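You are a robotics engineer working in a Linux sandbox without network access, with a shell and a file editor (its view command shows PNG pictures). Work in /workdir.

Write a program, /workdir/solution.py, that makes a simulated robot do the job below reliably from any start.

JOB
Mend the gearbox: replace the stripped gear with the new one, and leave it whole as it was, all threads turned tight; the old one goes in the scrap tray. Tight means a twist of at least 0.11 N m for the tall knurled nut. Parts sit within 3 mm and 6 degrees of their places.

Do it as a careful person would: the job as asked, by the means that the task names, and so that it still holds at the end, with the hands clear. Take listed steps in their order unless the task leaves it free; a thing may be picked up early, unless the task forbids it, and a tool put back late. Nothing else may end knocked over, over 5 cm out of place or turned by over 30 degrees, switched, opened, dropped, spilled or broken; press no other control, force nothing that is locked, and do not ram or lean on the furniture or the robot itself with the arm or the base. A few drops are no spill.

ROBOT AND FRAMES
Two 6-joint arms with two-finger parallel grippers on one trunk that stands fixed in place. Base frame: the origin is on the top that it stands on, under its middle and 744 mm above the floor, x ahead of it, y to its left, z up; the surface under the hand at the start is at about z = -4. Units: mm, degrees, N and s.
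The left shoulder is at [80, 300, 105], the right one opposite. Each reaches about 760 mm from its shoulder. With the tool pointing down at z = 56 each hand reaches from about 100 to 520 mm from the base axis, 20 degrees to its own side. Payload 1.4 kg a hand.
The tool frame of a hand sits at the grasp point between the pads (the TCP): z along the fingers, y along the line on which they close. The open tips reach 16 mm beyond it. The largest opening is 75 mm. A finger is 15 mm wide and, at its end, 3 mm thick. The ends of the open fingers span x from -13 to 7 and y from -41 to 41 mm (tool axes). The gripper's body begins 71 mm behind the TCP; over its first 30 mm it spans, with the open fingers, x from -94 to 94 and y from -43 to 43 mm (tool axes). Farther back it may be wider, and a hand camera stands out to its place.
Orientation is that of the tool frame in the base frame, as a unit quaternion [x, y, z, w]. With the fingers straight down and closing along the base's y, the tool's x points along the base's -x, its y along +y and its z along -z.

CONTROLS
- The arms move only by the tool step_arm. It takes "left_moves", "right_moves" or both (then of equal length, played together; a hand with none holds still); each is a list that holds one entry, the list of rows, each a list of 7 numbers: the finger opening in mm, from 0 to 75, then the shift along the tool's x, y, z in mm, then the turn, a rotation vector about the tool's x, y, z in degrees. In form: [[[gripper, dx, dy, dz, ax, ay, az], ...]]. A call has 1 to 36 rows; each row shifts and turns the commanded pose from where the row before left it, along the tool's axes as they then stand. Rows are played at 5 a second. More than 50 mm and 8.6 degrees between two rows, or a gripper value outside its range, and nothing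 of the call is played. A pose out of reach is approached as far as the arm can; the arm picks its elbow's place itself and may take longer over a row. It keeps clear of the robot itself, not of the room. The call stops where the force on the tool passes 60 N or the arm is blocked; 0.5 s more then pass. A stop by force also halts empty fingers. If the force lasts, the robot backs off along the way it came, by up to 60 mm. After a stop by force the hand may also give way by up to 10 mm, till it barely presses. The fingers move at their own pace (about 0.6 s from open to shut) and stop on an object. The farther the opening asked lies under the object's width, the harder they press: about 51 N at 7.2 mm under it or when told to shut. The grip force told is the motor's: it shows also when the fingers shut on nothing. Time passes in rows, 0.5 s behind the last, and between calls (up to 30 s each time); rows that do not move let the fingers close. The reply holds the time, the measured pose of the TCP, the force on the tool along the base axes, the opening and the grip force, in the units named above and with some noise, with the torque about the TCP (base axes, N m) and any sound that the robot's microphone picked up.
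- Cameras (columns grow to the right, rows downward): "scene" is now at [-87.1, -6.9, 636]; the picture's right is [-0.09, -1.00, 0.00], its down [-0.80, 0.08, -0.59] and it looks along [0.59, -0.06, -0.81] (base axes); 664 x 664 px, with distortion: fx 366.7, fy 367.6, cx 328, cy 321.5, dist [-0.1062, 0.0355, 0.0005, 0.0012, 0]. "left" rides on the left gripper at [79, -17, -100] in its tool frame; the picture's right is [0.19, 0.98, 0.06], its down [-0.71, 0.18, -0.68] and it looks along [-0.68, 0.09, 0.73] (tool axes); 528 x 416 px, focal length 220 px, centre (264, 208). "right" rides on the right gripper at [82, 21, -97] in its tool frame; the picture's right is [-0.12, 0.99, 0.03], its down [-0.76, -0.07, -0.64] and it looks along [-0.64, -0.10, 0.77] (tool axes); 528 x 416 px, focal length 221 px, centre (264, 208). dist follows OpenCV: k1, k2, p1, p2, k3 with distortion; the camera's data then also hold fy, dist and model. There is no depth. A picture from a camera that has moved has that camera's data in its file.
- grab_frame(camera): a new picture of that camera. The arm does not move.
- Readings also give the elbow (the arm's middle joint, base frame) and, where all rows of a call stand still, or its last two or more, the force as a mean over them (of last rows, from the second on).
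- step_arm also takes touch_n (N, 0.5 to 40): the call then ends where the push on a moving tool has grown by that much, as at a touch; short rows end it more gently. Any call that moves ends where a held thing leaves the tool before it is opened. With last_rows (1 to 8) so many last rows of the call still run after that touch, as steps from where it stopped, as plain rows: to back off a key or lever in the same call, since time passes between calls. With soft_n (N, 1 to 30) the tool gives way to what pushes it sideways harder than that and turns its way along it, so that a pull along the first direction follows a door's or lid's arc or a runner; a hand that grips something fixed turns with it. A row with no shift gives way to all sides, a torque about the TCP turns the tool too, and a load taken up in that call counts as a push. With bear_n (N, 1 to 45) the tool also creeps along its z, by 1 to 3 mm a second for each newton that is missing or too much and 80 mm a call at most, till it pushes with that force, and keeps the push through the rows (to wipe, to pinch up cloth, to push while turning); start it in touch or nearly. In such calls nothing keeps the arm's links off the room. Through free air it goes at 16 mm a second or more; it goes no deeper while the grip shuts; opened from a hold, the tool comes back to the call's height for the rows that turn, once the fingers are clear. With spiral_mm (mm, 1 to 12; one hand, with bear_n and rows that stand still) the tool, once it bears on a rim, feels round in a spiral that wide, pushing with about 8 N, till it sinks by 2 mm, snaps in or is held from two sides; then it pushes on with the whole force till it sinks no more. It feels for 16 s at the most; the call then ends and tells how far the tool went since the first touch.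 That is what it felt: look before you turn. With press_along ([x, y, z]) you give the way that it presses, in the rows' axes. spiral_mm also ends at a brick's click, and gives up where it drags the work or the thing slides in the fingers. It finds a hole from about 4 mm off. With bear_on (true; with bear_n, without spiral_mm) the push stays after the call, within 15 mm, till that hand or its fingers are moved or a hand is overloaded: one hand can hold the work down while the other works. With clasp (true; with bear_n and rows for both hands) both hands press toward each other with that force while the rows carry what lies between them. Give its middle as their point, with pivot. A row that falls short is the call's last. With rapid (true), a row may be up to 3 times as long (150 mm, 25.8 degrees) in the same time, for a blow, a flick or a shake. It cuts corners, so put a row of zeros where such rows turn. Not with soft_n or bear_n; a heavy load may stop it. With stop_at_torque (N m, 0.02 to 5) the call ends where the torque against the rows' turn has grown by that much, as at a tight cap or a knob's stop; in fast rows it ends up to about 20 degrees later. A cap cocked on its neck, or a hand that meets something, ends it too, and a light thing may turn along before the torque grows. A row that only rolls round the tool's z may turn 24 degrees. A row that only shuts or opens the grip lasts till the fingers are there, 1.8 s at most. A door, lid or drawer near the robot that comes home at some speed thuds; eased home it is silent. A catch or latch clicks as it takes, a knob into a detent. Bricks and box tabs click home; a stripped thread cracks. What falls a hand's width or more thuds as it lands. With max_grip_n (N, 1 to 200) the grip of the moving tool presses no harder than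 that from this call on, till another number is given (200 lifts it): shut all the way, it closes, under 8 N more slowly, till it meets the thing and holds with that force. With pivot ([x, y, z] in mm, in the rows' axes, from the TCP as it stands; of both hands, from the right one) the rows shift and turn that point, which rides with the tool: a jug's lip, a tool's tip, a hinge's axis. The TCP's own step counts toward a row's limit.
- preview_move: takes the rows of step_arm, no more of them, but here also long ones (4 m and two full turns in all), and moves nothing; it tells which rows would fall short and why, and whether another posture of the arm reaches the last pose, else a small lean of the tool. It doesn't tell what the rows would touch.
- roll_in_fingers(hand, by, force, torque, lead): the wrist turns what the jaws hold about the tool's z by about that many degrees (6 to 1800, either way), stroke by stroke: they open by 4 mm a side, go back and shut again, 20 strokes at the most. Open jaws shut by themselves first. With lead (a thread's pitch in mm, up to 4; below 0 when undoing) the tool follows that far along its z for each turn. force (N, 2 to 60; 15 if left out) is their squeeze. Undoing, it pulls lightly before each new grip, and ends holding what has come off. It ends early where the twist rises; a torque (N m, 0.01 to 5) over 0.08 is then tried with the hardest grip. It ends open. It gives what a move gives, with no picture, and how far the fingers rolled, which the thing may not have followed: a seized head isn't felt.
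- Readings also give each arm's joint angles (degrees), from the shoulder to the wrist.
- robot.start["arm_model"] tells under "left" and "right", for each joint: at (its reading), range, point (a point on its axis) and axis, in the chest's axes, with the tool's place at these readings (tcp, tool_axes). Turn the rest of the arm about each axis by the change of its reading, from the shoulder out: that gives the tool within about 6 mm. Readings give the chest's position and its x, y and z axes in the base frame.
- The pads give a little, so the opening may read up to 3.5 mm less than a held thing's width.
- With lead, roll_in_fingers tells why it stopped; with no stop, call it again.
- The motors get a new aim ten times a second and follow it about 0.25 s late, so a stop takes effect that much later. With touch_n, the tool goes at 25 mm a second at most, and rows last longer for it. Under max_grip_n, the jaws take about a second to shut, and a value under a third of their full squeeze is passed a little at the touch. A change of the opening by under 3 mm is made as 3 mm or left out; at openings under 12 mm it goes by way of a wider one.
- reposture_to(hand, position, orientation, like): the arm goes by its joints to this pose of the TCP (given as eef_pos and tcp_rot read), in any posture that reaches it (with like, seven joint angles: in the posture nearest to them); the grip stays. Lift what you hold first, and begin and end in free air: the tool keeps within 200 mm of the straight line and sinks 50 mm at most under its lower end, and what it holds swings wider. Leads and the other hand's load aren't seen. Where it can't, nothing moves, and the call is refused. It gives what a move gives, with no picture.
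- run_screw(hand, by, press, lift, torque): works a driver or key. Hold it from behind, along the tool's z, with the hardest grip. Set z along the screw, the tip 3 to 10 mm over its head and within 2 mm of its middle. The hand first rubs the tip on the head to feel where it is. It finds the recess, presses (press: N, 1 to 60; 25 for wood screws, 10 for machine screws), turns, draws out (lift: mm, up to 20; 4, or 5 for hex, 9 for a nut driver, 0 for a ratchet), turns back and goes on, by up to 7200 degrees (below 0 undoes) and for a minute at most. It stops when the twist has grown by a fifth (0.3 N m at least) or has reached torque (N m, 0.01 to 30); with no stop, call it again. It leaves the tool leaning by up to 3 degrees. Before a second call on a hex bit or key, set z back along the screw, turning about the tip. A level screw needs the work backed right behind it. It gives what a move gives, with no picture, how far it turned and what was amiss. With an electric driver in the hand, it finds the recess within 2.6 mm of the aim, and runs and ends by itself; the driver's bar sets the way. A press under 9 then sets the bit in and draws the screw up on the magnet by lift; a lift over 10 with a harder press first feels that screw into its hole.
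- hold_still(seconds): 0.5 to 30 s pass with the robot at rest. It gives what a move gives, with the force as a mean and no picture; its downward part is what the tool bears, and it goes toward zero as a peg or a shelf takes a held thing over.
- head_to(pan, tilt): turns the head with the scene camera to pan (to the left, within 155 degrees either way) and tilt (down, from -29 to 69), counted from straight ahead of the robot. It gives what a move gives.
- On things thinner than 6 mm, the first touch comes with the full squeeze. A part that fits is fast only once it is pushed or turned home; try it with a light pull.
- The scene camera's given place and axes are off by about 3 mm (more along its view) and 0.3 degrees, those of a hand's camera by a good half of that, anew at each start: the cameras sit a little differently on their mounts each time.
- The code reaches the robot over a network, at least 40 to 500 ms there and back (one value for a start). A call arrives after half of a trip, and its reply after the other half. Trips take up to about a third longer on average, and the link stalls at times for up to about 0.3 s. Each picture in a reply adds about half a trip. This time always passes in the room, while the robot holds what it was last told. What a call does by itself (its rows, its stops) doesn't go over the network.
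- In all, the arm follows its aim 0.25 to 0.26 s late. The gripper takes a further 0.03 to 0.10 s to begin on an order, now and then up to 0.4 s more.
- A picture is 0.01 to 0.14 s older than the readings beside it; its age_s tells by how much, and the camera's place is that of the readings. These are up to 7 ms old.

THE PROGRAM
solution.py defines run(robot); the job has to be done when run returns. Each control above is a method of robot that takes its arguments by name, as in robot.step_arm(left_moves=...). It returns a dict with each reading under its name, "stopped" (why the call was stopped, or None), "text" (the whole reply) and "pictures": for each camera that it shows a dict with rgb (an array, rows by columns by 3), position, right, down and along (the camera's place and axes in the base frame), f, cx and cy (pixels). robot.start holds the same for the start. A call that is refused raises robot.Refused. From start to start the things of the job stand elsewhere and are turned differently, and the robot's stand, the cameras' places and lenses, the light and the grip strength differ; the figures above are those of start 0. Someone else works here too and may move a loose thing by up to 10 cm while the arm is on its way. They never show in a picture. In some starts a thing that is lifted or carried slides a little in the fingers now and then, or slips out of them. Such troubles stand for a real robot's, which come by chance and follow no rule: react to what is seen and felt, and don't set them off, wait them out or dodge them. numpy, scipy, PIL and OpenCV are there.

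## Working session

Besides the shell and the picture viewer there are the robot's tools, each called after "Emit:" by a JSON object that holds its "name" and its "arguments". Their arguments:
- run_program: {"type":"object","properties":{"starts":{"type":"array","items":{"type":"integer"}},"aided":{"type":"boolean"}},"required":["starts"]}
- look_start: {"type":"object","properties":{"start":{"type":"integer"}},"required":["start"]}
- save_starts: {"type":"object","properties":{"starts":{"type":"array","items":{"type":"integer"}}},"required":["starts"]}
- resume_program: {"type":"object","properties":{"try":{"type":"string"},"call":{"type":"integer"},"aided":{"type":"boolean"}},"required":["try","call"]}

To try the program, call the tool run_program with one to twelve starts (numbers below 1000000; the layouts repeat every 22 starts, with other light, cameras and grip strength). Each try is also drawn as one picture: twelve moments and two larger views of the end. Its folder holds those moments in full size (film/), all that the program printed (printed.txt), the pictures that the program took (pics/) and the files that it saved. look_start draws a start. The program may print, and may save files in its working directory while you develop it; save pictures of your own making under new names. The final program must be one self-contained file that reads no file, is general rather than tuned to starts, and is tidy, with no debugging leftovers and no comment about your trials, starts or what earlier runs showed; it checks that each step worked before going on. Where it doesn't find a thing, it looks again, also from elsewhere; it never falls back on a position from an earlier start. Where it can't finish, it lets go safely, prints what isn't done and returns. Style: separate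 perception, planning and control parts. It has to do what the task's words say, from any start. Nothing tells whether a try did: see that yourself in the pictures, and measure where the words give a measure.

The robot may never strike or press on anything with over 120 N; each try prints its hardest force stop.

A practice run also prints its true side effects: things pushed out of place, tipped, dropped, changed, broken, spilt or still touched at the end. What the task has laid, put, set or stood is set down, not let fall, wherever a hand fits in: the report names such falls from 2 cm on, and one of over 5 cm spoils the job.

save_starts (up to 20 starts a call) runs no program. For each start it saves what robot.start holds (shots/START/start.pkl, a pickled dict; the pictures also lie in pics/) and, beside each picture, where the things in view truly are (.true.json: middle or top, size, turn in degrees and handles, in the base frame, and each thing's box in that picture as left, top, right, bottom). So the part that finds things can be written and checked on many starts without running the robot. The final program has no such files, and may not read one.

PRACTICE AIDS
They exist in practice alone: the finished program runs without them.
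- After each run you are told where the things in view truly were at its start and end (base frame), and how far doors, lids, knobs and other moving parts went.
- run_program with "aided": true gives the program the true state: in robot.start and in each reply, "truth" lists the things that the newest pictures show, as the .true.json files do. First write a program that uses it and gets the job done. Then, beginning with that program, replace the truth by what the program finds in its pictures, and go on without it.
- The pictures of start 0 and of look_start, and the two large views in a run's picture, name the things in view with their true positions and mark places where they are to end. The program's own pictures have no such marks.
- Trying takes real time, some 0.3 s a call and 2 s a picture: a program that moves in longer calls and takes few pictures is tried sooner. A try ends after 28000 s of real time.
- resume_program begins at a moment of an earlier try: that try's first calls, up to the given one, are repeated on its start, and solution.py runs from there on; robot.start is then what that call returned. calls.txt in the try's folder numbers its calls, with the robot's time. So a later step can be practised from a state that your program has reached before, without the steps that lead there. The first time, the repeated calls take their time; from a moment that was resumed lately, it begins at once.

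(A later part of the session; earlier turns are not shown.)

View /workdir/dev/a.png

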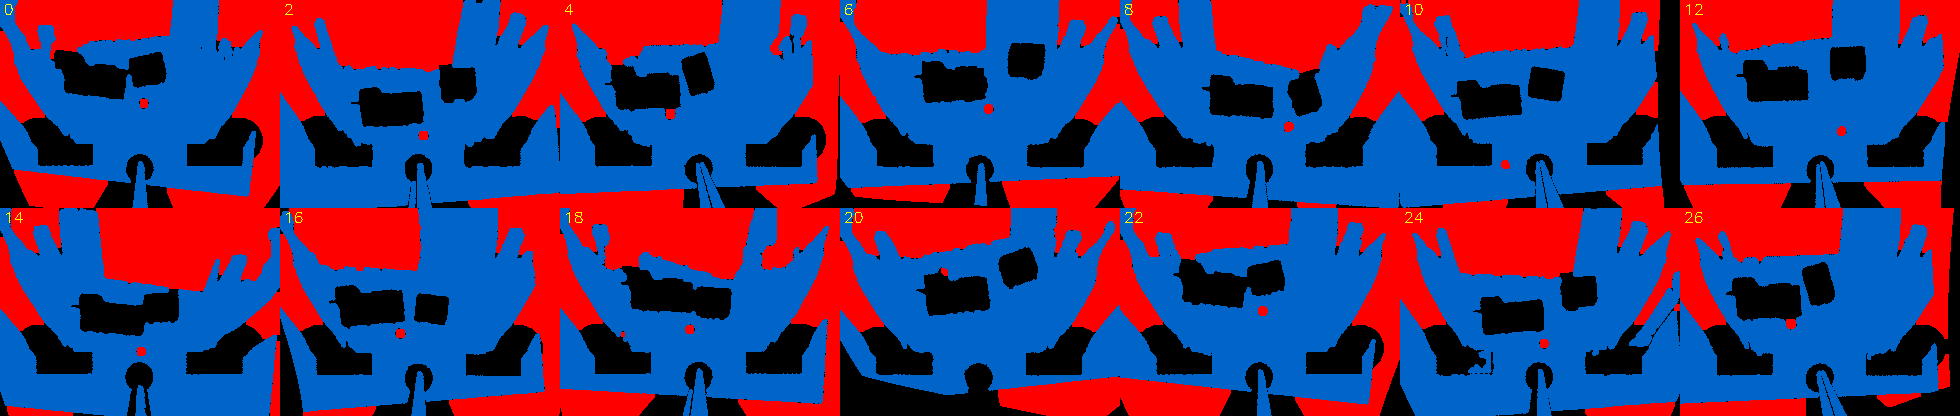

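```bash
cd /workdir && wc -l src/*.py dev/*.py && cat src/10_geometry.py src/20_models.py
```

```text
  247 src/10_geometry.py
   72 src/20_models.py
  120 src/25_bench.py
  232 src/30_vision.py
  106 src/40_survey.py
   73 src/45_parts.py
  125 src/50_arm.py
  114 src/70_arm.py
   21 dev/ba0.py
   37 dev/exp1.py
   27 dev/exp2.py
   42 dev/exp3.py
   44 dev/exp4.py
   99 dev/exp_base.py
   37 dev/fit2.py
   25 dev/fit3.py
   34 dev/fit4.py
   43 dev/fitfing.py
   37 dev/fitkin.py
   51 dev/fitkin2.py
   69 dev/fitmodel.py
   26 dev/fitsag.py
   15 dev/grid.py
   48 dev/kin.py
   20 dev/lib.py
   14 dev/mont.py
   11 dev/t.py
   14 dev/t_survey.py
   15 dev/zoom.py
 1818 total
from functools import cached_property, lru_cache

import cv2
import numpy as np
from scipy import ndimage
from scipy.spatial.transform import Rotation

# =====================================================================================
# Geometry
# =====================================================================================

X, Y, Z = np.eye(3)


def unit(v):
    v = np.asarray(v, float)
    return v / np.maximum(np.linalg.norm(v, axis=-1, keepdims=True), 1e-12)


def wrap(angle, period=360.0):
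    return (angle + period / 2) % period - period / 2


def turn(degrees):
    """Rotation matrix of a rotation vector in degrees."""
    return cv2.Rodrigues(np.radians(np.asarray(degrees, float)))[0]


def turn_vector(matrix):
    return Rotation.from_matrix(matrix).as_rotvec(degrees=True)


def heading(v):
    return float(np.degrees(np.arctan2(v[1], v[0])))


def level(degrees):
    """Horizontal unit vector of that heading."""
    return np.array([np.cos(np.radians(degrees)), np.sin(np.radians(degrees)), 0.0])


def angle_between(a, b):
    return float(np.degrees(np.arccos(np.clip(unit(a) @ unit(b), -1, 1))))


def swing(a, b):
    """Smallest rotation that takes direction a to direction b."""
    axis = np.cross(a, b)
    if np.linalg.norm(axis) < 1e-9:
        axis = np.cross(a, X if abs(unit(a)[0]) < 0.9 else Y)
    return turn(unit(axis) * angle_between(a, b))


class Pose:
    """A rigid placement: rotation matrix R and position p."""

    def __init__(self, R=None, p=(0, 0, 0)):
        self.R = np.eye(3) if R is None else np.asarray(R, float)
        self.p = np.array(p, float)

    def __matmul__(self, other):
        return Pose(self.R @ other.R, self.R @ other.p + self.p)

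    def __call__(self, points):
        return np.asarray(points, float) @ self.R.T + self.p

    @property
    def inv(self):
        return Pose(self.R.T, -self.R.T @ self.p)

    def shifted(self, shift):
        return Pose(self.R, self.p + shift)

    def nudged(self, change):
        """Shifted by change[:3] and turned in place by change[3:], in the outer axes."""
        return Pose(turn(change[3:]) @ self.R, self.p + change[:3])

    def change_to(self, other):
        return np.r_[other.p - self.p, turn_vector(other.R @ self.R.T)]


def upright(place, yaw=0.0):
    return Pose(turn(Z * yaw), place)


def about(pivot, motion):
    """The rigid motion that turns by motion[3:] about the pivot and shifts by motion[:3]."""
    R = turn(motion[3:])
    return Pose(R, pivot + motion[:3] - R @ pivot)


def along_lines(starts, ends, spacing):
    """Points spread along straight lines, and the lines' directions there."""
    points, tangents = [np.zeros((0, 3))], [np.zeros((0, 3))]
    for a, b in zip(starts, ends):
        count = max(int(np.linalg.norm(b - a) / spacing + 0.37), 1)
        points.append(a + (np.arange(count)[:, None] + 0.5) / count * (b - a))
        tangents.append(np.tile(unit(b - a), (count, 1)))
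    return np.vstack(points), np.vstack(tangents)


class Wire:
    """A closed line through some corners: it shows as an edge, and hides nothing."""

    normals = None

    def __init__(self, corners, spacing=3.0):
        corners = np.array(corners, float)
        self.points, self.tangents = along_lines(corners, np.roll(corners, -1, 0), spacing)

    def edges(self, eye):
        return self.points, self.tangents


def ring(centre, radius, count=14):
    return Wire([np.array(centre) + level(360 * k / count) * radius / np.cos(np.pi / count)
                 for k in range(count)])


def rectangle(half_x, half_y, height):
    return Wire([(x * half_x, y * half_y, height) for x, y in ((1, 1), (-1, 1), (-1, -1), (1, -1))])


class Block:
    """A box along its frame's axes, or one that tapers to other xs, ys at its upper z.

    Only a sharp shape offers its edges for fitting; only a solid one hides what is behind it."""

    def __init__(self, xs, ys, zs, upper=None, sharp=True, solid=True, spacing=3.0):
        spans = np.sort(np.array([(xs, ys), upper or (xs, ys)], float))
        corners = np.array([[[(spans[k, 0, i], spans[k, 1, j], zs[k]) for k in (0, 1)]
                             for j in (0, 1)] for i in (0, 1)])
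        normals, offsets, lines = [], [], []
        for axis in range(3):
            faces = np.moveaxis(corners, axis, 0).reshape(2, 4, 3)
            for sign, face in zip((-1, 1), faces):
                normal = unit(np.cross(face[1] - face[0], face[2] - face[0]))
                normals.append(normal * np.sign(normal[axis]) * sign)
                offsets.append(normals[-1] @ face[0])
            lines.append(faces)
        self.normals, self.offsets = np.array(normals) if solid else None, np.array(offsets)
        starts, ends = np.concatenate(lines, 1)
        self.points, self.tangents = along_lines(starts if sharp else [], ends, spacing)
        self.hull = np.vstack([corners.reshape(8, 3), along_lines(starts, ends, 10)[0]])

    def edges(self, eye):
        return self.points, self.tangents


class Round:
    """A convex turned solid: a profile of (height, radius) about an axis through a point."""

    def __init__(self, centre, profile, axis=2, rings=None, spacing=2.0, sharp=True):
        self.centre = np.array(centre, float)
        self.axis, self.u, self.v = np.roll(np.eye(3), -axis, 0)
        self.profile = np.array(profile, float)
        self.spacing, self.sharp = spacing, sharp
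        spokes = self._spokes(np.arange(16) * np.pi / 8)
        normals = [[-self.axis, self.axis]]
        offsets = [[-self.profile[0, 0], self.profile[-1, 0]]]
        for (h0, r0), (h1, r1) in zip(self.profile, self.profile[1:]):
            out, up = unit([h1 - h0, r0 - r1])
            normals.append(spokes * out + self.axis * up)
            offsets.append([0.98 * r0 * out + h0 * up] * 16)
        self.normals = np.vstack(normals)
        self.offsets = np.concatenate(offsets) + self.normals @ self.centre
        self.hull = np.vstack([self.centre + self.axis * h + spokes * r for h, r in self.profile])
        points, tangents = [np.zeros((0, 3))], [np.zeros((0, 3))]
        rings = self.profile[[0, -1]] if rings is None else rings
        for height, radius in rings if sharp else ():
            count = max(int(2 * np.pi * radius / spacing), 10)
            spokes = self._spokes(np.arange(count) * 2 * np.pi / count)
            points.append(self.centre + self.axis * height + spokes * radius)
            tangents.append(np.cross(self.axis, spokes))
        self.points, self.tangents = np.vstack(points), np.vstack(tangents)

    def _spokes(self, angles):
        return np.outer(np.cos(angles), self.u) + np.outer(np.sin(angles), self.v)

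    def edges(self, eye):
        """The rings, and the outline as seen from the eye."""
        points, tangents = [self.points], [self.tangents]
        eye = eye - self.centre
        towards = np.arctan2(eye @ self.v, eye @ self.u)
        away = np.hypot(eye @ self.u, eye @ self.v) + 1e-9
        for (h0, r0), (h1, r1) in zip(self.profile, self.profile[1:]) if self.sharp else ():
            count = int((h1 - h0) / self.spacing + 0.37)
            share = (np.arange(count)[:, None] + 0.5) / max(count, 1)
            cosine = (r0 + (eye @ self.axis - h0) * (r1 - r0) / (h1 - h0)) / away
            spread = np.arccos(np.clip(cosine, -1, 1))
            for spoke in self._spokes([towards - spread, towards + spread]) * (abs(cosine) < 1):
                a, b = self.axis * h0 + spoke * r0, self.axis * h1 + spoke * r1
                points.append(self.centre + a + share * (b - a))
                tangents.append(np.tile(unit(b - a), (count, 1)))
        return np.vstack(points), np.vstack(tangents)


class Body:
    """Convex shapes that stand together at a pose, at some scale of their nominal size."""

    def __init__(self, shapes, pose=None, scale=1.0):
        self.shapes, self.pose, self.scale = shapes, pose or Pose(), scale
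        self.solids = [shape for shape in shapes if shape.normals is not None]

    def at(self, pose):
        return Body(self.shapes, pose, self.scale)

    def edges(self, eye):
        """Points on the edges, and the edges' directions there."""
        eye = self.pose.inv(eye) / self.scale
        points, tangents = zip(*(shape.edges(eye) for shape in self.shapes))
        return self.pose(np.vstack(points) * self.scale), np.vstack(tangents) @ self.pose.R.T

    def entry(self, eyes, points, margin=0.0):
        """Share of each way from eye to point before it meets the body, grown by the margin."""
        eyes = self.pose.inv(eyes).reshape(-1, 3) / self.scale
        rays = self.pose.inv(points) / self.scale - eyes
        share = np.ones(len(rays))
        for shape in self.solids:
            rate = shape.normals @ rays.T + 1e-12
            reach = (shape.offsets[:, None] + margin - shape.normals @ eyes.T) / rate
            enter = np.where(rate < 0, reach, 0).max(0)
            leave = np.where(rate > 0, reach, 1).min(0)
            share = np.where(enter < np.minimum(leave, share), enter, share)
        return share

    def hides(self, eye, points, margin=-0.03):
        return self.entry(eye, points, margin) < 1

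    @cached_property
    def hull(self):
        """Points all over the body's corners and edges."""
        return self.pose(np.vstack([shape.hull for shape in self.solids]) * self.scale)

    def distance(self, points):
        """About how far each point lies outside the body; never more than it truly does."""
        local = self.pose.inv(points) / self.scale
        return self.scale * np.min([(local @ shape.normals.T - shape.offsets).max(-1)
                                    for shape in self.solids], 0)

    def gap_to(self, other, enough=40.0):
        gap = enough
        for body, points in ((self, other.hull), (other, self.hull)):
            near = (points > body.hull.min(0) - gap) & (points < body.hull.max(0) + gap)
            if near.all(1).any():
                gap = min(gap, body.distance(points[near.all(1)]).min())
        return float(gap)
# =====================================================================================
# Shapes of the things, in mm at their nominal size
# =====================================================================================
# Gearbox frame: origin on the table midway between the studs, x away from the motor, z up.
# A part's frame has its origin in the middle of its underside.

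BOARD_TOP, RIM = 18.5, 69.0
STUD_X, STUD_TOP, THREAD_LENGTH, PITCH = 48.0, 83.4, 4.3, 0.8
SHAFT_FOOT, SHAFT_TOP = np.array([-11.0, -3.0, 58.2]), 75.8
MOTOR_AXIS = (0, 20.6, 60.1)
EAR, LID_ROOF, LID_TOP = 3.2, 17.4, 28.4
NUT_RADIUS, NUT_HEIGHT = 7.9, 27.2
GEAR_RADIUS, DISC, HUB_RADIUS, GEAR_HEIGHT = 18.3, 8.3, 7.8, 24.0
TRAY_FLOOR, TRAY_RIM = 4.0, 25.0

FRAME = [
    Block((-180.6, 65.15), (-40.1, 70), (1.2, BOARD_TOP), spacing=4),
    *(ring((x, y, BOARD_TOP + 0.5), 3.15, 10) for x in (-171.4, 55.9) for y in (-30.9, 60.7)),
    Round(MOTOR_AXIS, [(-170, 42.2), (-110, 42.2)], 0, [(-154, 42.5), (-133.9, 42.5)], 3),
    Round(MOTOR_AXIS, [(-180, 30), (-170, 41.2), (-110, 41.2), (-90, 25)], 0, sharp=False),
    Block((-215, -37), (14, 27), (54, 66), sharp=False),
    Block((-95, 25), (-10, 27), (BOARD_TOP, 45), sharp=False),
    Block((-36.9, 36.9), (-29.9, 29.9), (41.35, RIM), solid=False), rectangle(34.15, 27.15, RIM),
    Block((-36.7, 36.7), (-29.7, 29.7), (41.5, 58), sharp=False),
    *(Block((s * 34.5, s * 36.7), (-29.7, 29.7), (58, RIM - 0.2), sharp=False) for s in (-1, 1)),
    *(Block((-36.7, 36.7), (s * 27.5, s * 29.7), (58, RIM - 0.2), sharp=False) for s in (-1, 1)),
    *(Block((s * 36, s * 56.6), (-8.6, 8.6), (56.6, RIM - 0.1)) for s in (-1, 1)),
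    *(Round((s * STUD_X, 0, 0), [(RIM, 2.47), (STUD_TOP, 2.47)]) for s in (-1, 1)),
    Round(SHAFT_FOOT * [1, 1, 0], [(59.3, 2.46), (SHAFT_TOP, 2.46)])]
LID = [
    Block((-37, 37), (-29.95, 29.95), (0, LID_ROOF)),
    Block((-59.2, 59.2), (-8.85, 8.85), (0, EAR)),
    Block((-15.5, 15.5), (-5.05, 5.05), (LID_ROOF, LID_TOP)),
    *(ring((s * STUD_X, 0, EAR), 3.4, 10) for s in (-1, 1))]
NUT = [Round((0, 0, 0), [(0, NUT_RADIUS), (NUT_HEIGHT, NUT_RADIUS)], spacing=1.2)]
GEAR = [
    Round((0, 0, 0), [(0, GEAR_RADIUS), (DISC, GEAR_RADIUS)], spacing=2.5),
    Round((0, 0, 0), [(DISC, HUB_RADIUS), (GEAR_HEIGHT, HUB_RADIUS)], spacing=1.5),
    *(ring((0, 0, z), 2.8) for z in (0, GEAR_HEIGHT))]


def tray_shapes(length, width):
    a, b = length / 2, width / 2
    return [Block((-a, a), (-b, b), (0, TRAY_FLOOR)),
            *(Block((s * (a - 6), s * a), (-b, b), (0, TRAY_RIM)) for s in (-1, 1)),
            *(Block((-a, a), (s * (b - 6), s * b), (0, TRAY_RIM)) for s in (-1, 1))]


# The robot's mast, and the plates and turrets of its arms, in the base frame.
STAND = [
    Round((10, 0, 0), [(-10, 57), (70, 45)]),
    Block((-30, 42), (-34, 34), (70, 560), ((-190, -135), (-25, 25))),
    *(Block((14, 104), (s * 186, s * 412), (-10, 4)) for s in (-1, 1)),
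    *(Round((65, s * 300, 0), [(0, 55), (150, 60)]) for s in (-1, 1))]

TIP = 15.0  # the fingertips, along the tool's z
CAMERA_AND_WRIST = [Block((35, 102), (-45, 45), (-130, -76)), Block((-112, -5), (-36, 36), (-290, -130))]


@lru_cache(maxsize=64)
def gripper(opening):
    """The fingers and the body behind them, in the tool's frame."""
    shapes = [Block((-94, 35), (-48, 48), (-130, -66), sharp=False),
              Block((-94, 0), (-85, 85), (-90, -64), sharp=False)]
    for side in (-1, 1):
        def ys(inner, outer):
            return side * (opening / 2 + inner), side * (opening / 2 + outer)
        shapes += [
            Block((-33.3, 5.8), ys(0.8, 8.45), (-18, 14), ((-6.2, 5.45), ys(0.05, 2.85)),
                  spacing=1.5),
            Block((-60, 14), ys(0, 30), (-66, -17), ((-33, 8), ys(0.3, 9)), sharp=False)]
    return shapes
```

```bash
cd /workdir && cat src/25_bench.py src/30_vision.py
```

```text
# =====================================================================================
# What is known of the bench
# =====================================================================================

SEATED, HELD, LOOSE, LOST = "seated", "held", "loose", "lost"


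class Part:
    """A part of the gearbox. Lengths are nominal; heights count from its underside."""

    shapes = None
    round = True     # looks the same however it is turned about its own axis
    rests = (0,)     # tilts at which it can lie
    topples = 0      # from this tilt or less it falls back on its underside
    height = radius = 0
    middle = 0       # height of its bulk
    hold = 0         # height of the fingertips when it is taken from above
    widths = (0, 0)  # between the fingers, when it is taken from above, and about its bulk
    tolerance = 0.9  # pixels by which its edges may miss its shapes

    def __init__(self, bench, name, seat, pin):
        self.bench, self.name = bench, name
        self._seat, self._pin = np.array(seat, float), pin
        self.state, self.arm = SEATED, None
        self.place = Pose()  # from its seat if seated, from the tool if held, else from the base
        self.doubt = np.diag([0.5, 0.5, 2, 0.3, 0.3, 1]) ** 2
        self.ruled_out = []

    @property
    def seat(self):
        return self.bench.gearbox @ Pose(p=self._seat * self.bench.scale)

    @property
    def pin(self):
        """How far it has to rise from its seat to clear its studs or its shaft."""
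        return (self._pin - self._seat[2]) * self.bench.scale

    @property
    def anchor(self):
        if self.state == HELD:
            return self.arm.tool
        return self.seat if self.state == SEATED else Pose()

    @property
    def pose(self):
        return self.anchor @ self.place

    @property
    def tilt(self):
        return angle_between(self.pose.R @ Z, Z)

    def put(self, state, pose, arm=None):
        self.state, self.arm = state, arm
        self.place = self.anchor.inv @ pose

    def body(self, pose=None):
        return Body(self.shapes, pose or self.pose, self.bench.scale)

    def point(self, height, pose=None):
        return (pose or self.pose)(Z * height * self.bench.scale)

    def has_colour(self, rgb):
        return True


class Nut(Part):
    shapes, rests, topples = NUT, (0, 90), 19
    height, radius, middle, hold = NUT_HEIGHT, NUT_RADIUS, NUT_HEIGHT / 2, NUT_HEIGHT - 8.5
    widths = (15.6, 15.6)


class Lid(Part):
    shapes, round = LID, False
    height, radius, middle, hold = LID_TOP, 60, LID_ROOF / 2, LID_TOP - 8
    widths = (12, 12)


class Gear(Part):
    shapes, rests, topples, tolerance = GEAR, (0, 123, 180), 54, 1.4
    height, radius, middle, hold = GEAR_HEIGHT, GEAR_RADIUS, DISC / 2, GEAR_HEIGHT - 12
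    widths = (15.6, 36)


class NewGear(Gear):
    def has_colour(self, rgb):
        return rgb.min() > 0.72 * rgb.max()


class StrippedGear(Gear):
    def has_colour(self, rgb):
        return rgb[2] < 0.8 * rgb[0]


class Bench:
    """The gearbox, its parts and the tray. The gearbox anchors the frame that all poses are in."""

    def __init__(self, gearbox, scale):
        self.gearbox, self.scale = gearbox, scale
        self.table = gearbox.p[2]
        self.stand = Body(STAND)
        self.tray = self.floor_plan = None
        self.nuts = [Nut(self, name, (x, 0, RIM + EAR), STUD_TOP)
                     for name, x in (("outer nut", STUD_X), ("inner nut", -STUD_X))]
        self.lid = Lid(self, "lid", (0, 0, RIM), STUD_TOP)
        self.old_gear = StrippedGear(self, "stripped gear", SHAFT_FOOT, SHAFT_TOP)
        self.new_gear = NewGear(self, "new gear", SHAFT_FOOT, SHAFT_TOP)
        self.new_gear.put(LOST, gearbox)
        self.parts = [*self.nuts, self.lid, self.old_gear, self.new_gear]

    @property
    def frame(self):
        return Body(FRAME, self.gearbox, self.scale)

    def things(self, without=None, states=(SEATED, LOOSE)):
        """Bodies of all that is known to stand on the table."""
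        parts = [part.body() for part in self.parts if part.state in states and part is not without]
        return [self.frame, *parts] + ([self.tray] if self.tray else [])

    def load_of(self, arm):
        return next((part for part in self.parts if part.arm is arm), None)
# =====================================================================================
# Perception: cameras and edges
# =====================================================================================


class Picture:
    """A picture with its lens and the pose of its camera."""

    def __init__(self, data):
        self.rgb = np.ascontiguousarray(data["rgb"], np.uint8)
        self.tone = np.sqrt(self.rgb.astype(np.float32) + 8) * 20
        self.size = np.array(self.rgb.shape[1::-1])
        self.focal = np.array([data["f"], data.get("fy", data["f"])], float)
        self.centre = np.array([data["cx"], data["cy"]], float) - 0.5
        self.dist = np.array(data.get("dist", np.zeros(5)), float)
        axes = np.array([data["right"], data["down"], data["along"]], float).T
        self.pose = Pose(Rotation.from_matrix(axes).as_matrix(), data["position"])
        self._edge_maps = None

    def project(self, points, pose=None):
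        pose = pose or self.pose
        local = (np.asarray(points, float) - pose.p) @ pose.R
        xy = local[..., :2] / np.maximum(local[..., 2:], 1e-3)
        if self.dist.any():
            k1, k2, p1, p2, k3 = self.dist
            x, y = np.moveaxis(np.clip(xy, -3, 3), -1, 0)
            r2 = x * x + y * y
            gain = 1 + r2 * (k1 + r2 * (k2 + r2 * k3))
            xy = np.stack([x * gain + 2 * p1 * x * y + p2 * (r2 + 2 * x * x),
                           y * gain + 2 * p2 * x * y + p1 * (r2 + 2 * y * y)], -1)
        return xy * self.focal + self.centre

    def rays(self, pixels):
        xy = (np.asarray(pixels, float).reshape(-1, 2) - self.centre) / self.focal
        if self.dist.any():
            xy = cv2.undistortPoints(xy[:, None], np.eye(3), self.dist)[:, 0]
        return unit(np.c_[xy, np.ones(len(xy))] @ self.pose.R.T)

    def on_level(self, pixels, height):
        """Where the pixels' rays meet the level plane at that height."""
        rays = self.rays(pixels)
        return self.pose.p + rays * (height - self.pose.p[2]) / np.minimum(rays[:, 2:], -1e-3)

    def shows(self, pixels, border=4):
        return ((pixels >= border) & (pixels <= self.size - 1 - border)).all(-1)

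    def sample(self, pixels, image=None):
        """Values of an image of this size (the tone by default) at any array of pixels."""
        image = self.tone if image is None else image
        flat = np.clip(pixels, -1e4, 1e4).astype(np.float32).reshape(-1, 2)
        grid = np.resize(flat, (len(flat) // 1024 + 1, 1024, 2))
        values = cv2.remap(image, grid, None, cv2.INTER_LINEAR, borderMode=cv2.BORDER_REPLICATE)
        tail = image.shape[2:]
        return values.reshape(-1, *tail)[:len(flat)].reshape(pixels.shape[:-1] + tail)

    def edge_distance(self, pixels, across):
        """Pixels from each place to the nearest edge that faces the given way."""
        if self._edge_maps is None:
            self._edge_maps = self._map_edges()
        facing = np.round(np.arctan2(across[..., 1], across[..., 0]) * 12 / np.pi).astype(int) % 12
        at = np.clip(np.round(pixels), 0, self.size - 1).astype(int)
        return self._edge_maps[facing, at[..., 1], at[..., 0]]

    def _map_edges(self):
        smooth = cv2.GaussianBlur(self.tone, (0, 0), 0.7)
        dx, dy = cv2.Sobel(smooth, cv2.CV_32F, 1, 0), cv2.Sobel(smooth, cv2.CV_32F, 0, 1)
        edges = cv2.Canny(dx.astype(np.int16), dy.astype(np.int16), 22, 45, L2gradient=True) > 0
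        facing = np.degrees(np.arctan2(2 * (dx * dy).sum(2), (dx * dx - dy * dy).sum(2))) / 2
        maps = np.array([
            cv2.distanceTransform(np.uint8(~edges | (np.abs(wrap(facing - 15 * k, 180)) > 18)),
                                  cv2.DIST_L2, 3) for k in range(12)])
        maps[:, [0, -1]] = maps[:, :, [0, -1]] = 6
        return np.minimum(maps, 99)


class Outline:
    """The visible edges of some bodies in a picture, and where the picture has them."""

    STEP = 0.5

    def __init__(self, picture, bodies, screens=(), margin=1.5):
        self.picture = picture
        eye = picture.pose.p
        points, tangents = map(np.vstack, zip(*(body.edges(eye) for body in bodies)))
        index = np.flatnonzero(picture.shows(picture.project(points)))
        for body in bodies:
            index = index[~body.hides(eye, points[index])]
        for body in screens:
            index = index[~body.hides(eye, points[index], margin)]
        self.index, self.points = index, points[index]
        self.pixels = picture.project(self.points)
        self.along = unit(picture.project(self.points + 0.1 * tangents[index]) - self.pixels)
        self.across = self.along[:, ::-1] * [1, -1]
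        self.found = self.pixels
        self.weight = np.zeros(len(index))

    def __len__(self):
        return len(self.index)

    def strength(self, reach):
        """Offsets across the edges, and how strong an edge of that direction lies at each."""
        offsets = np.arange(-reach - 1, reach + 1.01, self.STEP)
        line = self.pixels[:, None] + offsets[:, None] * self.across[:, None]
        lanes = [self.picture.sample(line + side * self.along[:, None]) for side in (-1, 0, 1)]
        tone = sum(lanes) / 3
        rise = np.linalg.norm(tone[:, 2:] - tone[:, :-2], axis=2)
        drift = np.linalg.norm(lanes[2] - lanes[0], axis=2)[:, 1:-1] / 2
        return offsets[1:-1], rise, rise > 1.5 * drift

    def match(self, reach):
        """Find the likeliest edge within reach (pixels) of each point."""
        if not len(self):
            return self
        offsets, rise, aligned = self.strength(reach)
        before, here, after = rise[:, :-2], rise[:, 1:-1], rise[:, 2:]
        strongest_near = ndimage.maximum_filter1d(rise, 9, axis=1)[:, 1:-1]
        peak = (here >= before) & (here > after) & (here > 6) & aligned[:, 1:-1]
        peak &= here > 0.35 * strongest_near
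        merit = peak * here / (here + 25) * np.exp(-(offsets[1:-1] / reach) ** 2)
        best = np.arange(len(self)), merit.argmax(1)
        curve = np.minimum(before[best] - 2 * here[best] + after[best], -1e-6)
        fine = np.clip(0.5 * (before[best] - after[best]) / curve, -1, 1) * self.STEP
        self.found = self.pixels + (offsets[1:-1][best[1]] + fine)[:, None] * self.across
        self.weight = peak[best] * here[best] / (here[best] + 15)
        return self

    def misfit(self, pixels):
        """How far across its edge each of these pixels lies from what was found."""
        return ((pixels - self.found) * self.across).sum(-1)

    def agreement(self, within=0.8):
        """Share of the points that lie on an edge of the picture."""
        good = (self.weight > 0) & (np.abs(self.misfit(self.pixels)) < within)
        return float(good.mean()) if len(self) else 0.0


def seek(outline, pivot, spread, rng, count=1500):
    """Random search for the small rigid motion that lays an outline on the picture's edges.

    The motion is a shift and a turn about the pivot; spread times a unit normal vector is a
    likely one."""
    picture = outline.picture
    pick = rng.permutation(len(outline))[:220]
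    arms, across = outline.points[pick] - pivot, outline.across[pick]

    def pixels(draws):
        motion = draws @ spread.T
        turns = Rotation.from_rotvec(motion[:, 3:], degrees=True).as_matrix()
        return picture.project(arms @ turns.transpose(0, 2, 1) + pivot + motion[:, None, :3])

    size = spread.shape[1]
    slopes = (pixels(np.eye(size) * 0.01) - outline.pixels[pick]).reshape(size, -1) * 100
    power, ways = np.linalg.eigh(slopes @ slopes.T / len(pick))
    draws = rng.normal(size=(count * 2, size))
    draws[0] = 0
    blur = np.clip(np.sqrt(power[-1]) / 3, 2, 8)
    while True:
        score = np.mean(1 / (1 + (picture.edge_distance(pixels(draws), across) / blur) ** 2), 1)
        best = draws[np.argsort(0.002 * (draws ** 2).sum(1) - score)[:count // 30]]
        if blur < 1.3:
            return spread @ best[0]
        blur *= 0.78
        jitter = ways / np.sqrt(4 + 2 * np.maximum(power, 0) / blur ** 2)
        draws = np.repeat(best, 20, 0)
        draws = np.vstack([best, draws + rng.normal(size=draws.shape) @ jitter.T])


def solve_step(outline, pixels_of, values, prior_pull, prior_weight, softness):
    """One robust Gauss-Newton step on matched edges; also returns the edges' information."""
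    misfit = outline.misfit(pixels_of(values))
    slopes = np.array([(outline.misfit(pixels_of(values + 0.01 * way)) - misfit) * 100
                       for way in np.eye(len(values))]).T
    weight = outline.weight / (1 + (misfit / softness) ** 2) ** 2 / max(softness, 0.7) ** 2
    information = slopes.T @ (weight[:, None] * slopes)
    step = np.linalg.solve(information + prior_weight, prior_pull - slopes.T @ (weight * misfit))
    return values + step, information


def fit_motion(picture, outline_at, pivot, spread, start=None, reaches=(3, 2.5, 2, 1.5)):
    """Refine the rigid motion of an outline about a pivot; outline_at(motion) draws it afresh.

    Returns the motion, the last outline and the motion's covariance."""
    size = spread.shape[1]
    draw = np.zeros(size) if start is None else np.linalg.lstsq(spread, start, rcond=None)[0]
    information = np.zeros((size, size))
    for reach in reaches:
        outline = outline_at(about(pivot, spread @ draw)).match(reach)
        if len(outline) < 6:
            break
        rest = about(pivot, spread @ draw).inv(outline.points)
        for _ in range(3):
            draw, information = solve_step(
                outline, lambda d: picture.project(about(pivot, spread @ d)(rest)),
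                draw, -draw, np.eye(size), 0.45 * reach)
    covariance = spread @ np.linalg.inv(information + np.eye(size)) @ spread.T
    return spread @ draw, outline_at(about(pivot, spread @ draw)).match(1.5), covariance


def locate(picture, outline_at, pivot, spread, rng, count=900):
    """Search for an outline's motion, then refine it; returns what fit_motion does."""
    outline = outline_at(Pose())
    start = seek(outline, pivot, spread, rng, count) if len(outline) >= 12 else None
    return fit_motion(picture, outline_at, pivot, spread, start)


def scan(picture, body, attitudes, pivot, places_for, blur, keep):
    """The few poses, well apart, at which a body's edges fall nearest to the picture's.

    Each attitude is tried with the body's pivot at each of places_for(attitude)."""
    found = []
    for attitude in attitudes:
        places = places_for(attitude)
        tiles = np.floor(picture.project(places) / (0.4 * picture.focal)) @ [1, 1000]
        for tile in np.unique(tiles):
            group = places[tiles == tile]
            middle = group.mean(0)
            outline = Outline(picture, [body.at(Pose(attitude, middle - attitude @ pivot))])
            if len(outline) < 20:
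                continue
            pick = np.linspace(0, len(outline) - 1, min(len(outline) // 2, 90)).astype(int)
            pixels = picture.project(group[:, None] + (outline.points[pick] - middle))
            away = picture.edge_distance(pixels, outline.across[pick])
            score = np.mean(1 / (1 + (away / blur) ** 2), 1)
            found += [(score[k], group[k], attitude) for k in np.argsort(-score)[:6]]
    chosen = []
    for _, place, attitude in sorted(found, key=lambda entry: -entry[0]):
        if sum(np.linalg.norm(place - other) < 18 for other, _ in chosen) < 3 and not any(
                attitude is other and np.linalg.norm(place - at) < 18 for at, other in chosen):
            chosen.append((place, attitude))
        if len(chosen) == keep:
            break
    return [Pose(attitude, place - attitude @ pivot) for place, attitude in chosen]
```

```bash
cd /workdir && cat src/40_survey.py src/45_parts.py
```

```text
# =====================================================================================
# Perception: the bench as the head's camera sees it
# =====================================================================================

ROUGH_TABLE, ROUGH_SCALE = -5.0, 0.96  # first guesses, which the hands' cameras correct
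WORK_X, WORK_Y = (-150, 680), (-560, 560)


def table_grid(step, height, xs=WORK_X, ys=WORK_Y):
    x, y = np.mgrid[xs[0]:xs[1]:step, ys[0]:ys[1]:step]
    return np.dstack([x, y, np.full(x.shape, height)])


def bare_table(picture):
    """The wide smooth patches of the colour that most of the top before the robot has."""
    logs = np.log(cv2.GaussianBlur(picture.rgb.astype(np.float32), (0, 0), 1.2) + 3)
    chroma = logs[..., :2] - logs[..., 2:]
    pixels = picture.project(table_grid(6, ROUGH_TABLE, (-20, 380), (-230, 230)))
    samples = picture.sample(pixels[picture.shows(pixels)], chroma)
    usual = np.median(samples, 0)
    for _ in range(4):
        away = np.linalg.norm(samples - usual, axis=1)
        usual = samples[away <= np.median(away)].mean(0)
    smooth = np.hypot(*np.gradient(logs, axis=(0, 1))).max(2) < 0.035
    patches = ndimage.label(ndimage.binary_opening(
        smooth & (np.linalg.norm(chroma - usual, axis=2) < 0.25), np.ones((5, 5))))[0]
    wide = (patches > 0) & (np.bincount(patches.ravel())[patches] > 2500)
    return np.uint8(ndimage.binary_dilation(wide, iterations=2))


def find_gearbox(picture, rng):
    """The pose and the scale of the closed gearbox, or None."""
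    def whole(pose):
        seats = [(LID, (0, 0, RIM))] + [(NUT, (x, 0, RIM + EAR)) for x in (-STUD_X, STUD_X)]
        return [Body(FRAME, pose, ROUGH_SCALE)] + [
            Body(shapes, pose @ Pose(p=np.multiply(seat, ROUGH_SCALE)), ROUGH_SCALE)
            for shapes, seat in seats]

    pivot = np.array([-58, 15, BOARD_TOP]) * ROUGH_SCALE
    places = table_grid(7, ROUGH_TABLE + pivot[2], (60, 540), (-400, 400))
    pixels = picture.project(places)
    covered = picture.shows(pixels) & (picture.sample(pixels, bare_table(picture)) == 0)
    places = places[ndimage.uniform_filter(np.float32(covered), 11) > 0.45]
    attitudes = [turn(Z * yaw) for yaw in range(0, 360, 6)]
    best = 0.55, None
    for guess in scan(picture, whole(Pose())[0], attitudes, pivot, lambda _: places, 3, 12):
        centre = guess(pivot)
        spread = np.diag([6, 6, 0, 0.2, 0.2, 4])
        spread[:3, 2] = 0.04 * (centre - picture.pose.p)
        motion, outline, _ = locate(
            picture, lambda moved: Outline(picture, whole(moved @ guess)), centre, spread, rng)
        if outline.agreement() > best[0]:
            best = outline.agreement(), about(centre, motion) @ guess
    if best[1] is None:
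        return None
    eye, pose = picture.pose.p, best[1]
    stretch = (eye[2] - ROUGH_TABLE) / (eye[2] - pose.p[2])
    return upright(eye + (pose.p - eye) * stretch, heading(pose.R @ X)), ROUGH_SCALE * stretch


def find_tray(picture, table):
    """The red tray as a body, or None."""
    places = table_grid(2, table + 0.6 * TRAY_RIM)
    pixels = picture.project(places)
    rgb = picture.sample(pixels, cv2.GaussianBlur(picture.rgb.astype(np.float32), (0, 0), 0.7))
    red = picture.shows(pixels) & (rgb[..., 0] > np.maximum(1.75 * rgb[..., 1], rgb[..., 2]) + 8)
    red = cv2.morphologyEx(np.uint8(red), cv2.MORPH_OPEN, np.ones((3, 3)))
    for contour in cv2.findContours(red, cv2.RETR_EXTERNAL, cv2.CHAIN_APPROX_NONE)[0]:
        rim = places[contour[:, 0, 1], contour[:, 0, 0], :2].astype(np.float32)
        centre, size, yaw = cv2.minAreaRect(rim)
        if 75 < min(size) < 125 and 105 < max(size) < 165:
            return Body(tray_shapes(*size), upright((*centre, table), yaw))
    return None


class FloorPlan:
    """Where the table is seen to be bare, and where things stand that the job doesn't name."""

    STEP = 4

    def __init__(self, picture, table, known):
        places = table_grid(self.STEP, table)
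        pixels = picture.project(places)
        shown = picture.shows(pixels)
        bare = shown & (picture.sample(pixels, bare_table(picture)) > 0)
        strange = shown & ~bare
        for body in known:
            strange[strange] = ~body.hides(picture.pose.p, places[strange], 9)
        strange = ndimage.binary_opening(strange, np.ones((4, 4)))
        self.bare, self.strange = bare, strange
        self._bare_round = ndimage.distance_transform_edt(bare) * self.STEP
        self._from_strange = self.STEP * (ndimage.distance_transform_edt(~strange)
                                          - ndimage.distance_transform_edt(strange))

    def _read(self, table, points):
        cells = (np.asarray(points)[..., :2] - [WORK_X[0], WORK_Y[0]]) / self.STEP
        cells = np.clip(np.round(cells), 0, np.subtract(table.shape, 1)).astype(int)
        return table[cells[..., 0], cells[..., 1]]

    def bare_round(self, points):
        """Radius of the bare patch under each point."""
        return self._read(self._bare_round, points)

    def from_strange(self, points):
        """Level distance from each point to the nearest strange thing; below zero within one."""
        return self._read(self._from_strange, points)
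# =====================================================================================
# Perception: the parts
# =====================================================================================


class Sighting:
    """A part's pose as one picture shows it, from a guess with some doubt about its bulk."""

    def __init__(self, picture, part, guess, doubt, screens, rng, search=True):
        def outline_at(moved):
            return Outline(picture, [part.body(moved @ guess)], screens, 0.6)

        pivot = part.point(part.middle, guess)
        spread = np.linalg.cholesky(doubt + 1e-6 * np.eye(6))
        if search:
            motion, outline, self.doubt = locate(picture, outline_at, pivot, spread, rng, 450)
        else:
            motion, outline, self.doubt = fit_motion(picture, outline_at, pivot, spread)
        self.pose = about(pivot, motion) @ guess
        self.outline = outline
        self.shown = len(outline) >= 30
        self.agreement = outline.agreement(part.tolerance) * min(1, len(outline) / 40)
        before = picture.project(about(pivot, motion).inv(outline.points))
        self.pixels_off = np.sqrt(np.sum((before - outline.pixels) ** 2) / max(len(outline), 1))
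        self.good = self.shown and self.agreement > 0.55


def colour_of(picture, part, pose, screens):
    """The part's usual colour where it shows, or None."""
    centre = part.point(part.middle, pose)
    points = centre + 0.65 * (part.body(pose).hull - centre)
    for body in screens:
        points = points[~body.hides(picture.pose.p, points, 0.6)]
    if len(points) < 8:
        return None
    return np.median(picture.sample(picture.project(points), picture.rgb), 0).astype(float)


def resting_attitudes(part):
    return [turn(Z * yaw) @ turn(Y * tilt) for tilt in part.rests
            for yaw in (range(0, 180, 10) if not part.round or tilt == 90
                        else range(0, 360, 24) if tilt % 180 else [0])]


def spot_part(picture, part, bench, hands, rng):
    """Sightings of a part anywhere in a picture, the likeliest first."""
    eye, things = picture.pose.p, bench.things(part)
    step = int(np.clip(4 * picture.focal[0] / (eye[2] - bench.table), 2, 4))
    pixels = np.mgrid[6:picture.size[0] - 6:step, 6:picture.size[1] - 6:step].reshape(2, -1).T
    ground = picture.on_level(pixels, bench.table)
    share = np.min([body.entry(eye, ground) for body in things + [bench.stand]], 0)
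    ground = eye + (ground - eye) * share[:, None]
    keep = (bench.floor_plan.from_strange(ground) > -12) & (ground[:, 2] < bench.table + 110)
    keep &= ((ground[:, :2] > [WORK_X[0], WORK_Y[0]]) & (ground[:, :2] < [WORK_X[1], WORK_Y[1]])).all(1)
    for hand in hands:
        keep[keep] = ~hand.hides(eye, ground[keep], 2)
    ground = ground[keep]
    pivot, body = Z * part.middle * bench.scale, part.body(Pose())

    def places_for(attitude):
        rise = -((body.hull - pivot) @ attitude[2]).min()
        return ground + (eye - ground) * rise / (eye[2] - ground[:, 2:])

    sightings = []
    for guess in scan(picture, body, resting_attitudes(part), pivot, places_for, 0.6 * step, 24):
        flat = min(thing.distance(guess(pivot)) for thing in things + [bench.stand]) > part.radius + 4
        doubt = np.diag([3, 3, 1.5, 2, 2, 8] if flat else [4, 4, 6, 10, 10, 8]) ** 2
        seen = Sighting(picture, part, guess, doubt, things + hands, rng)
        colour = colour_of(picture, part, seen.pose, things + hands)
        if seen.good and colour is not None and part.has_colour(colour) and min(
                thing.distance(seen.pose(pivot)) for thing in things[1:] + [bench.stand]) > 0:
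            sightings.append(seen)
    return sorted(sightings, key=lambda seen: -seen.agreement)
```

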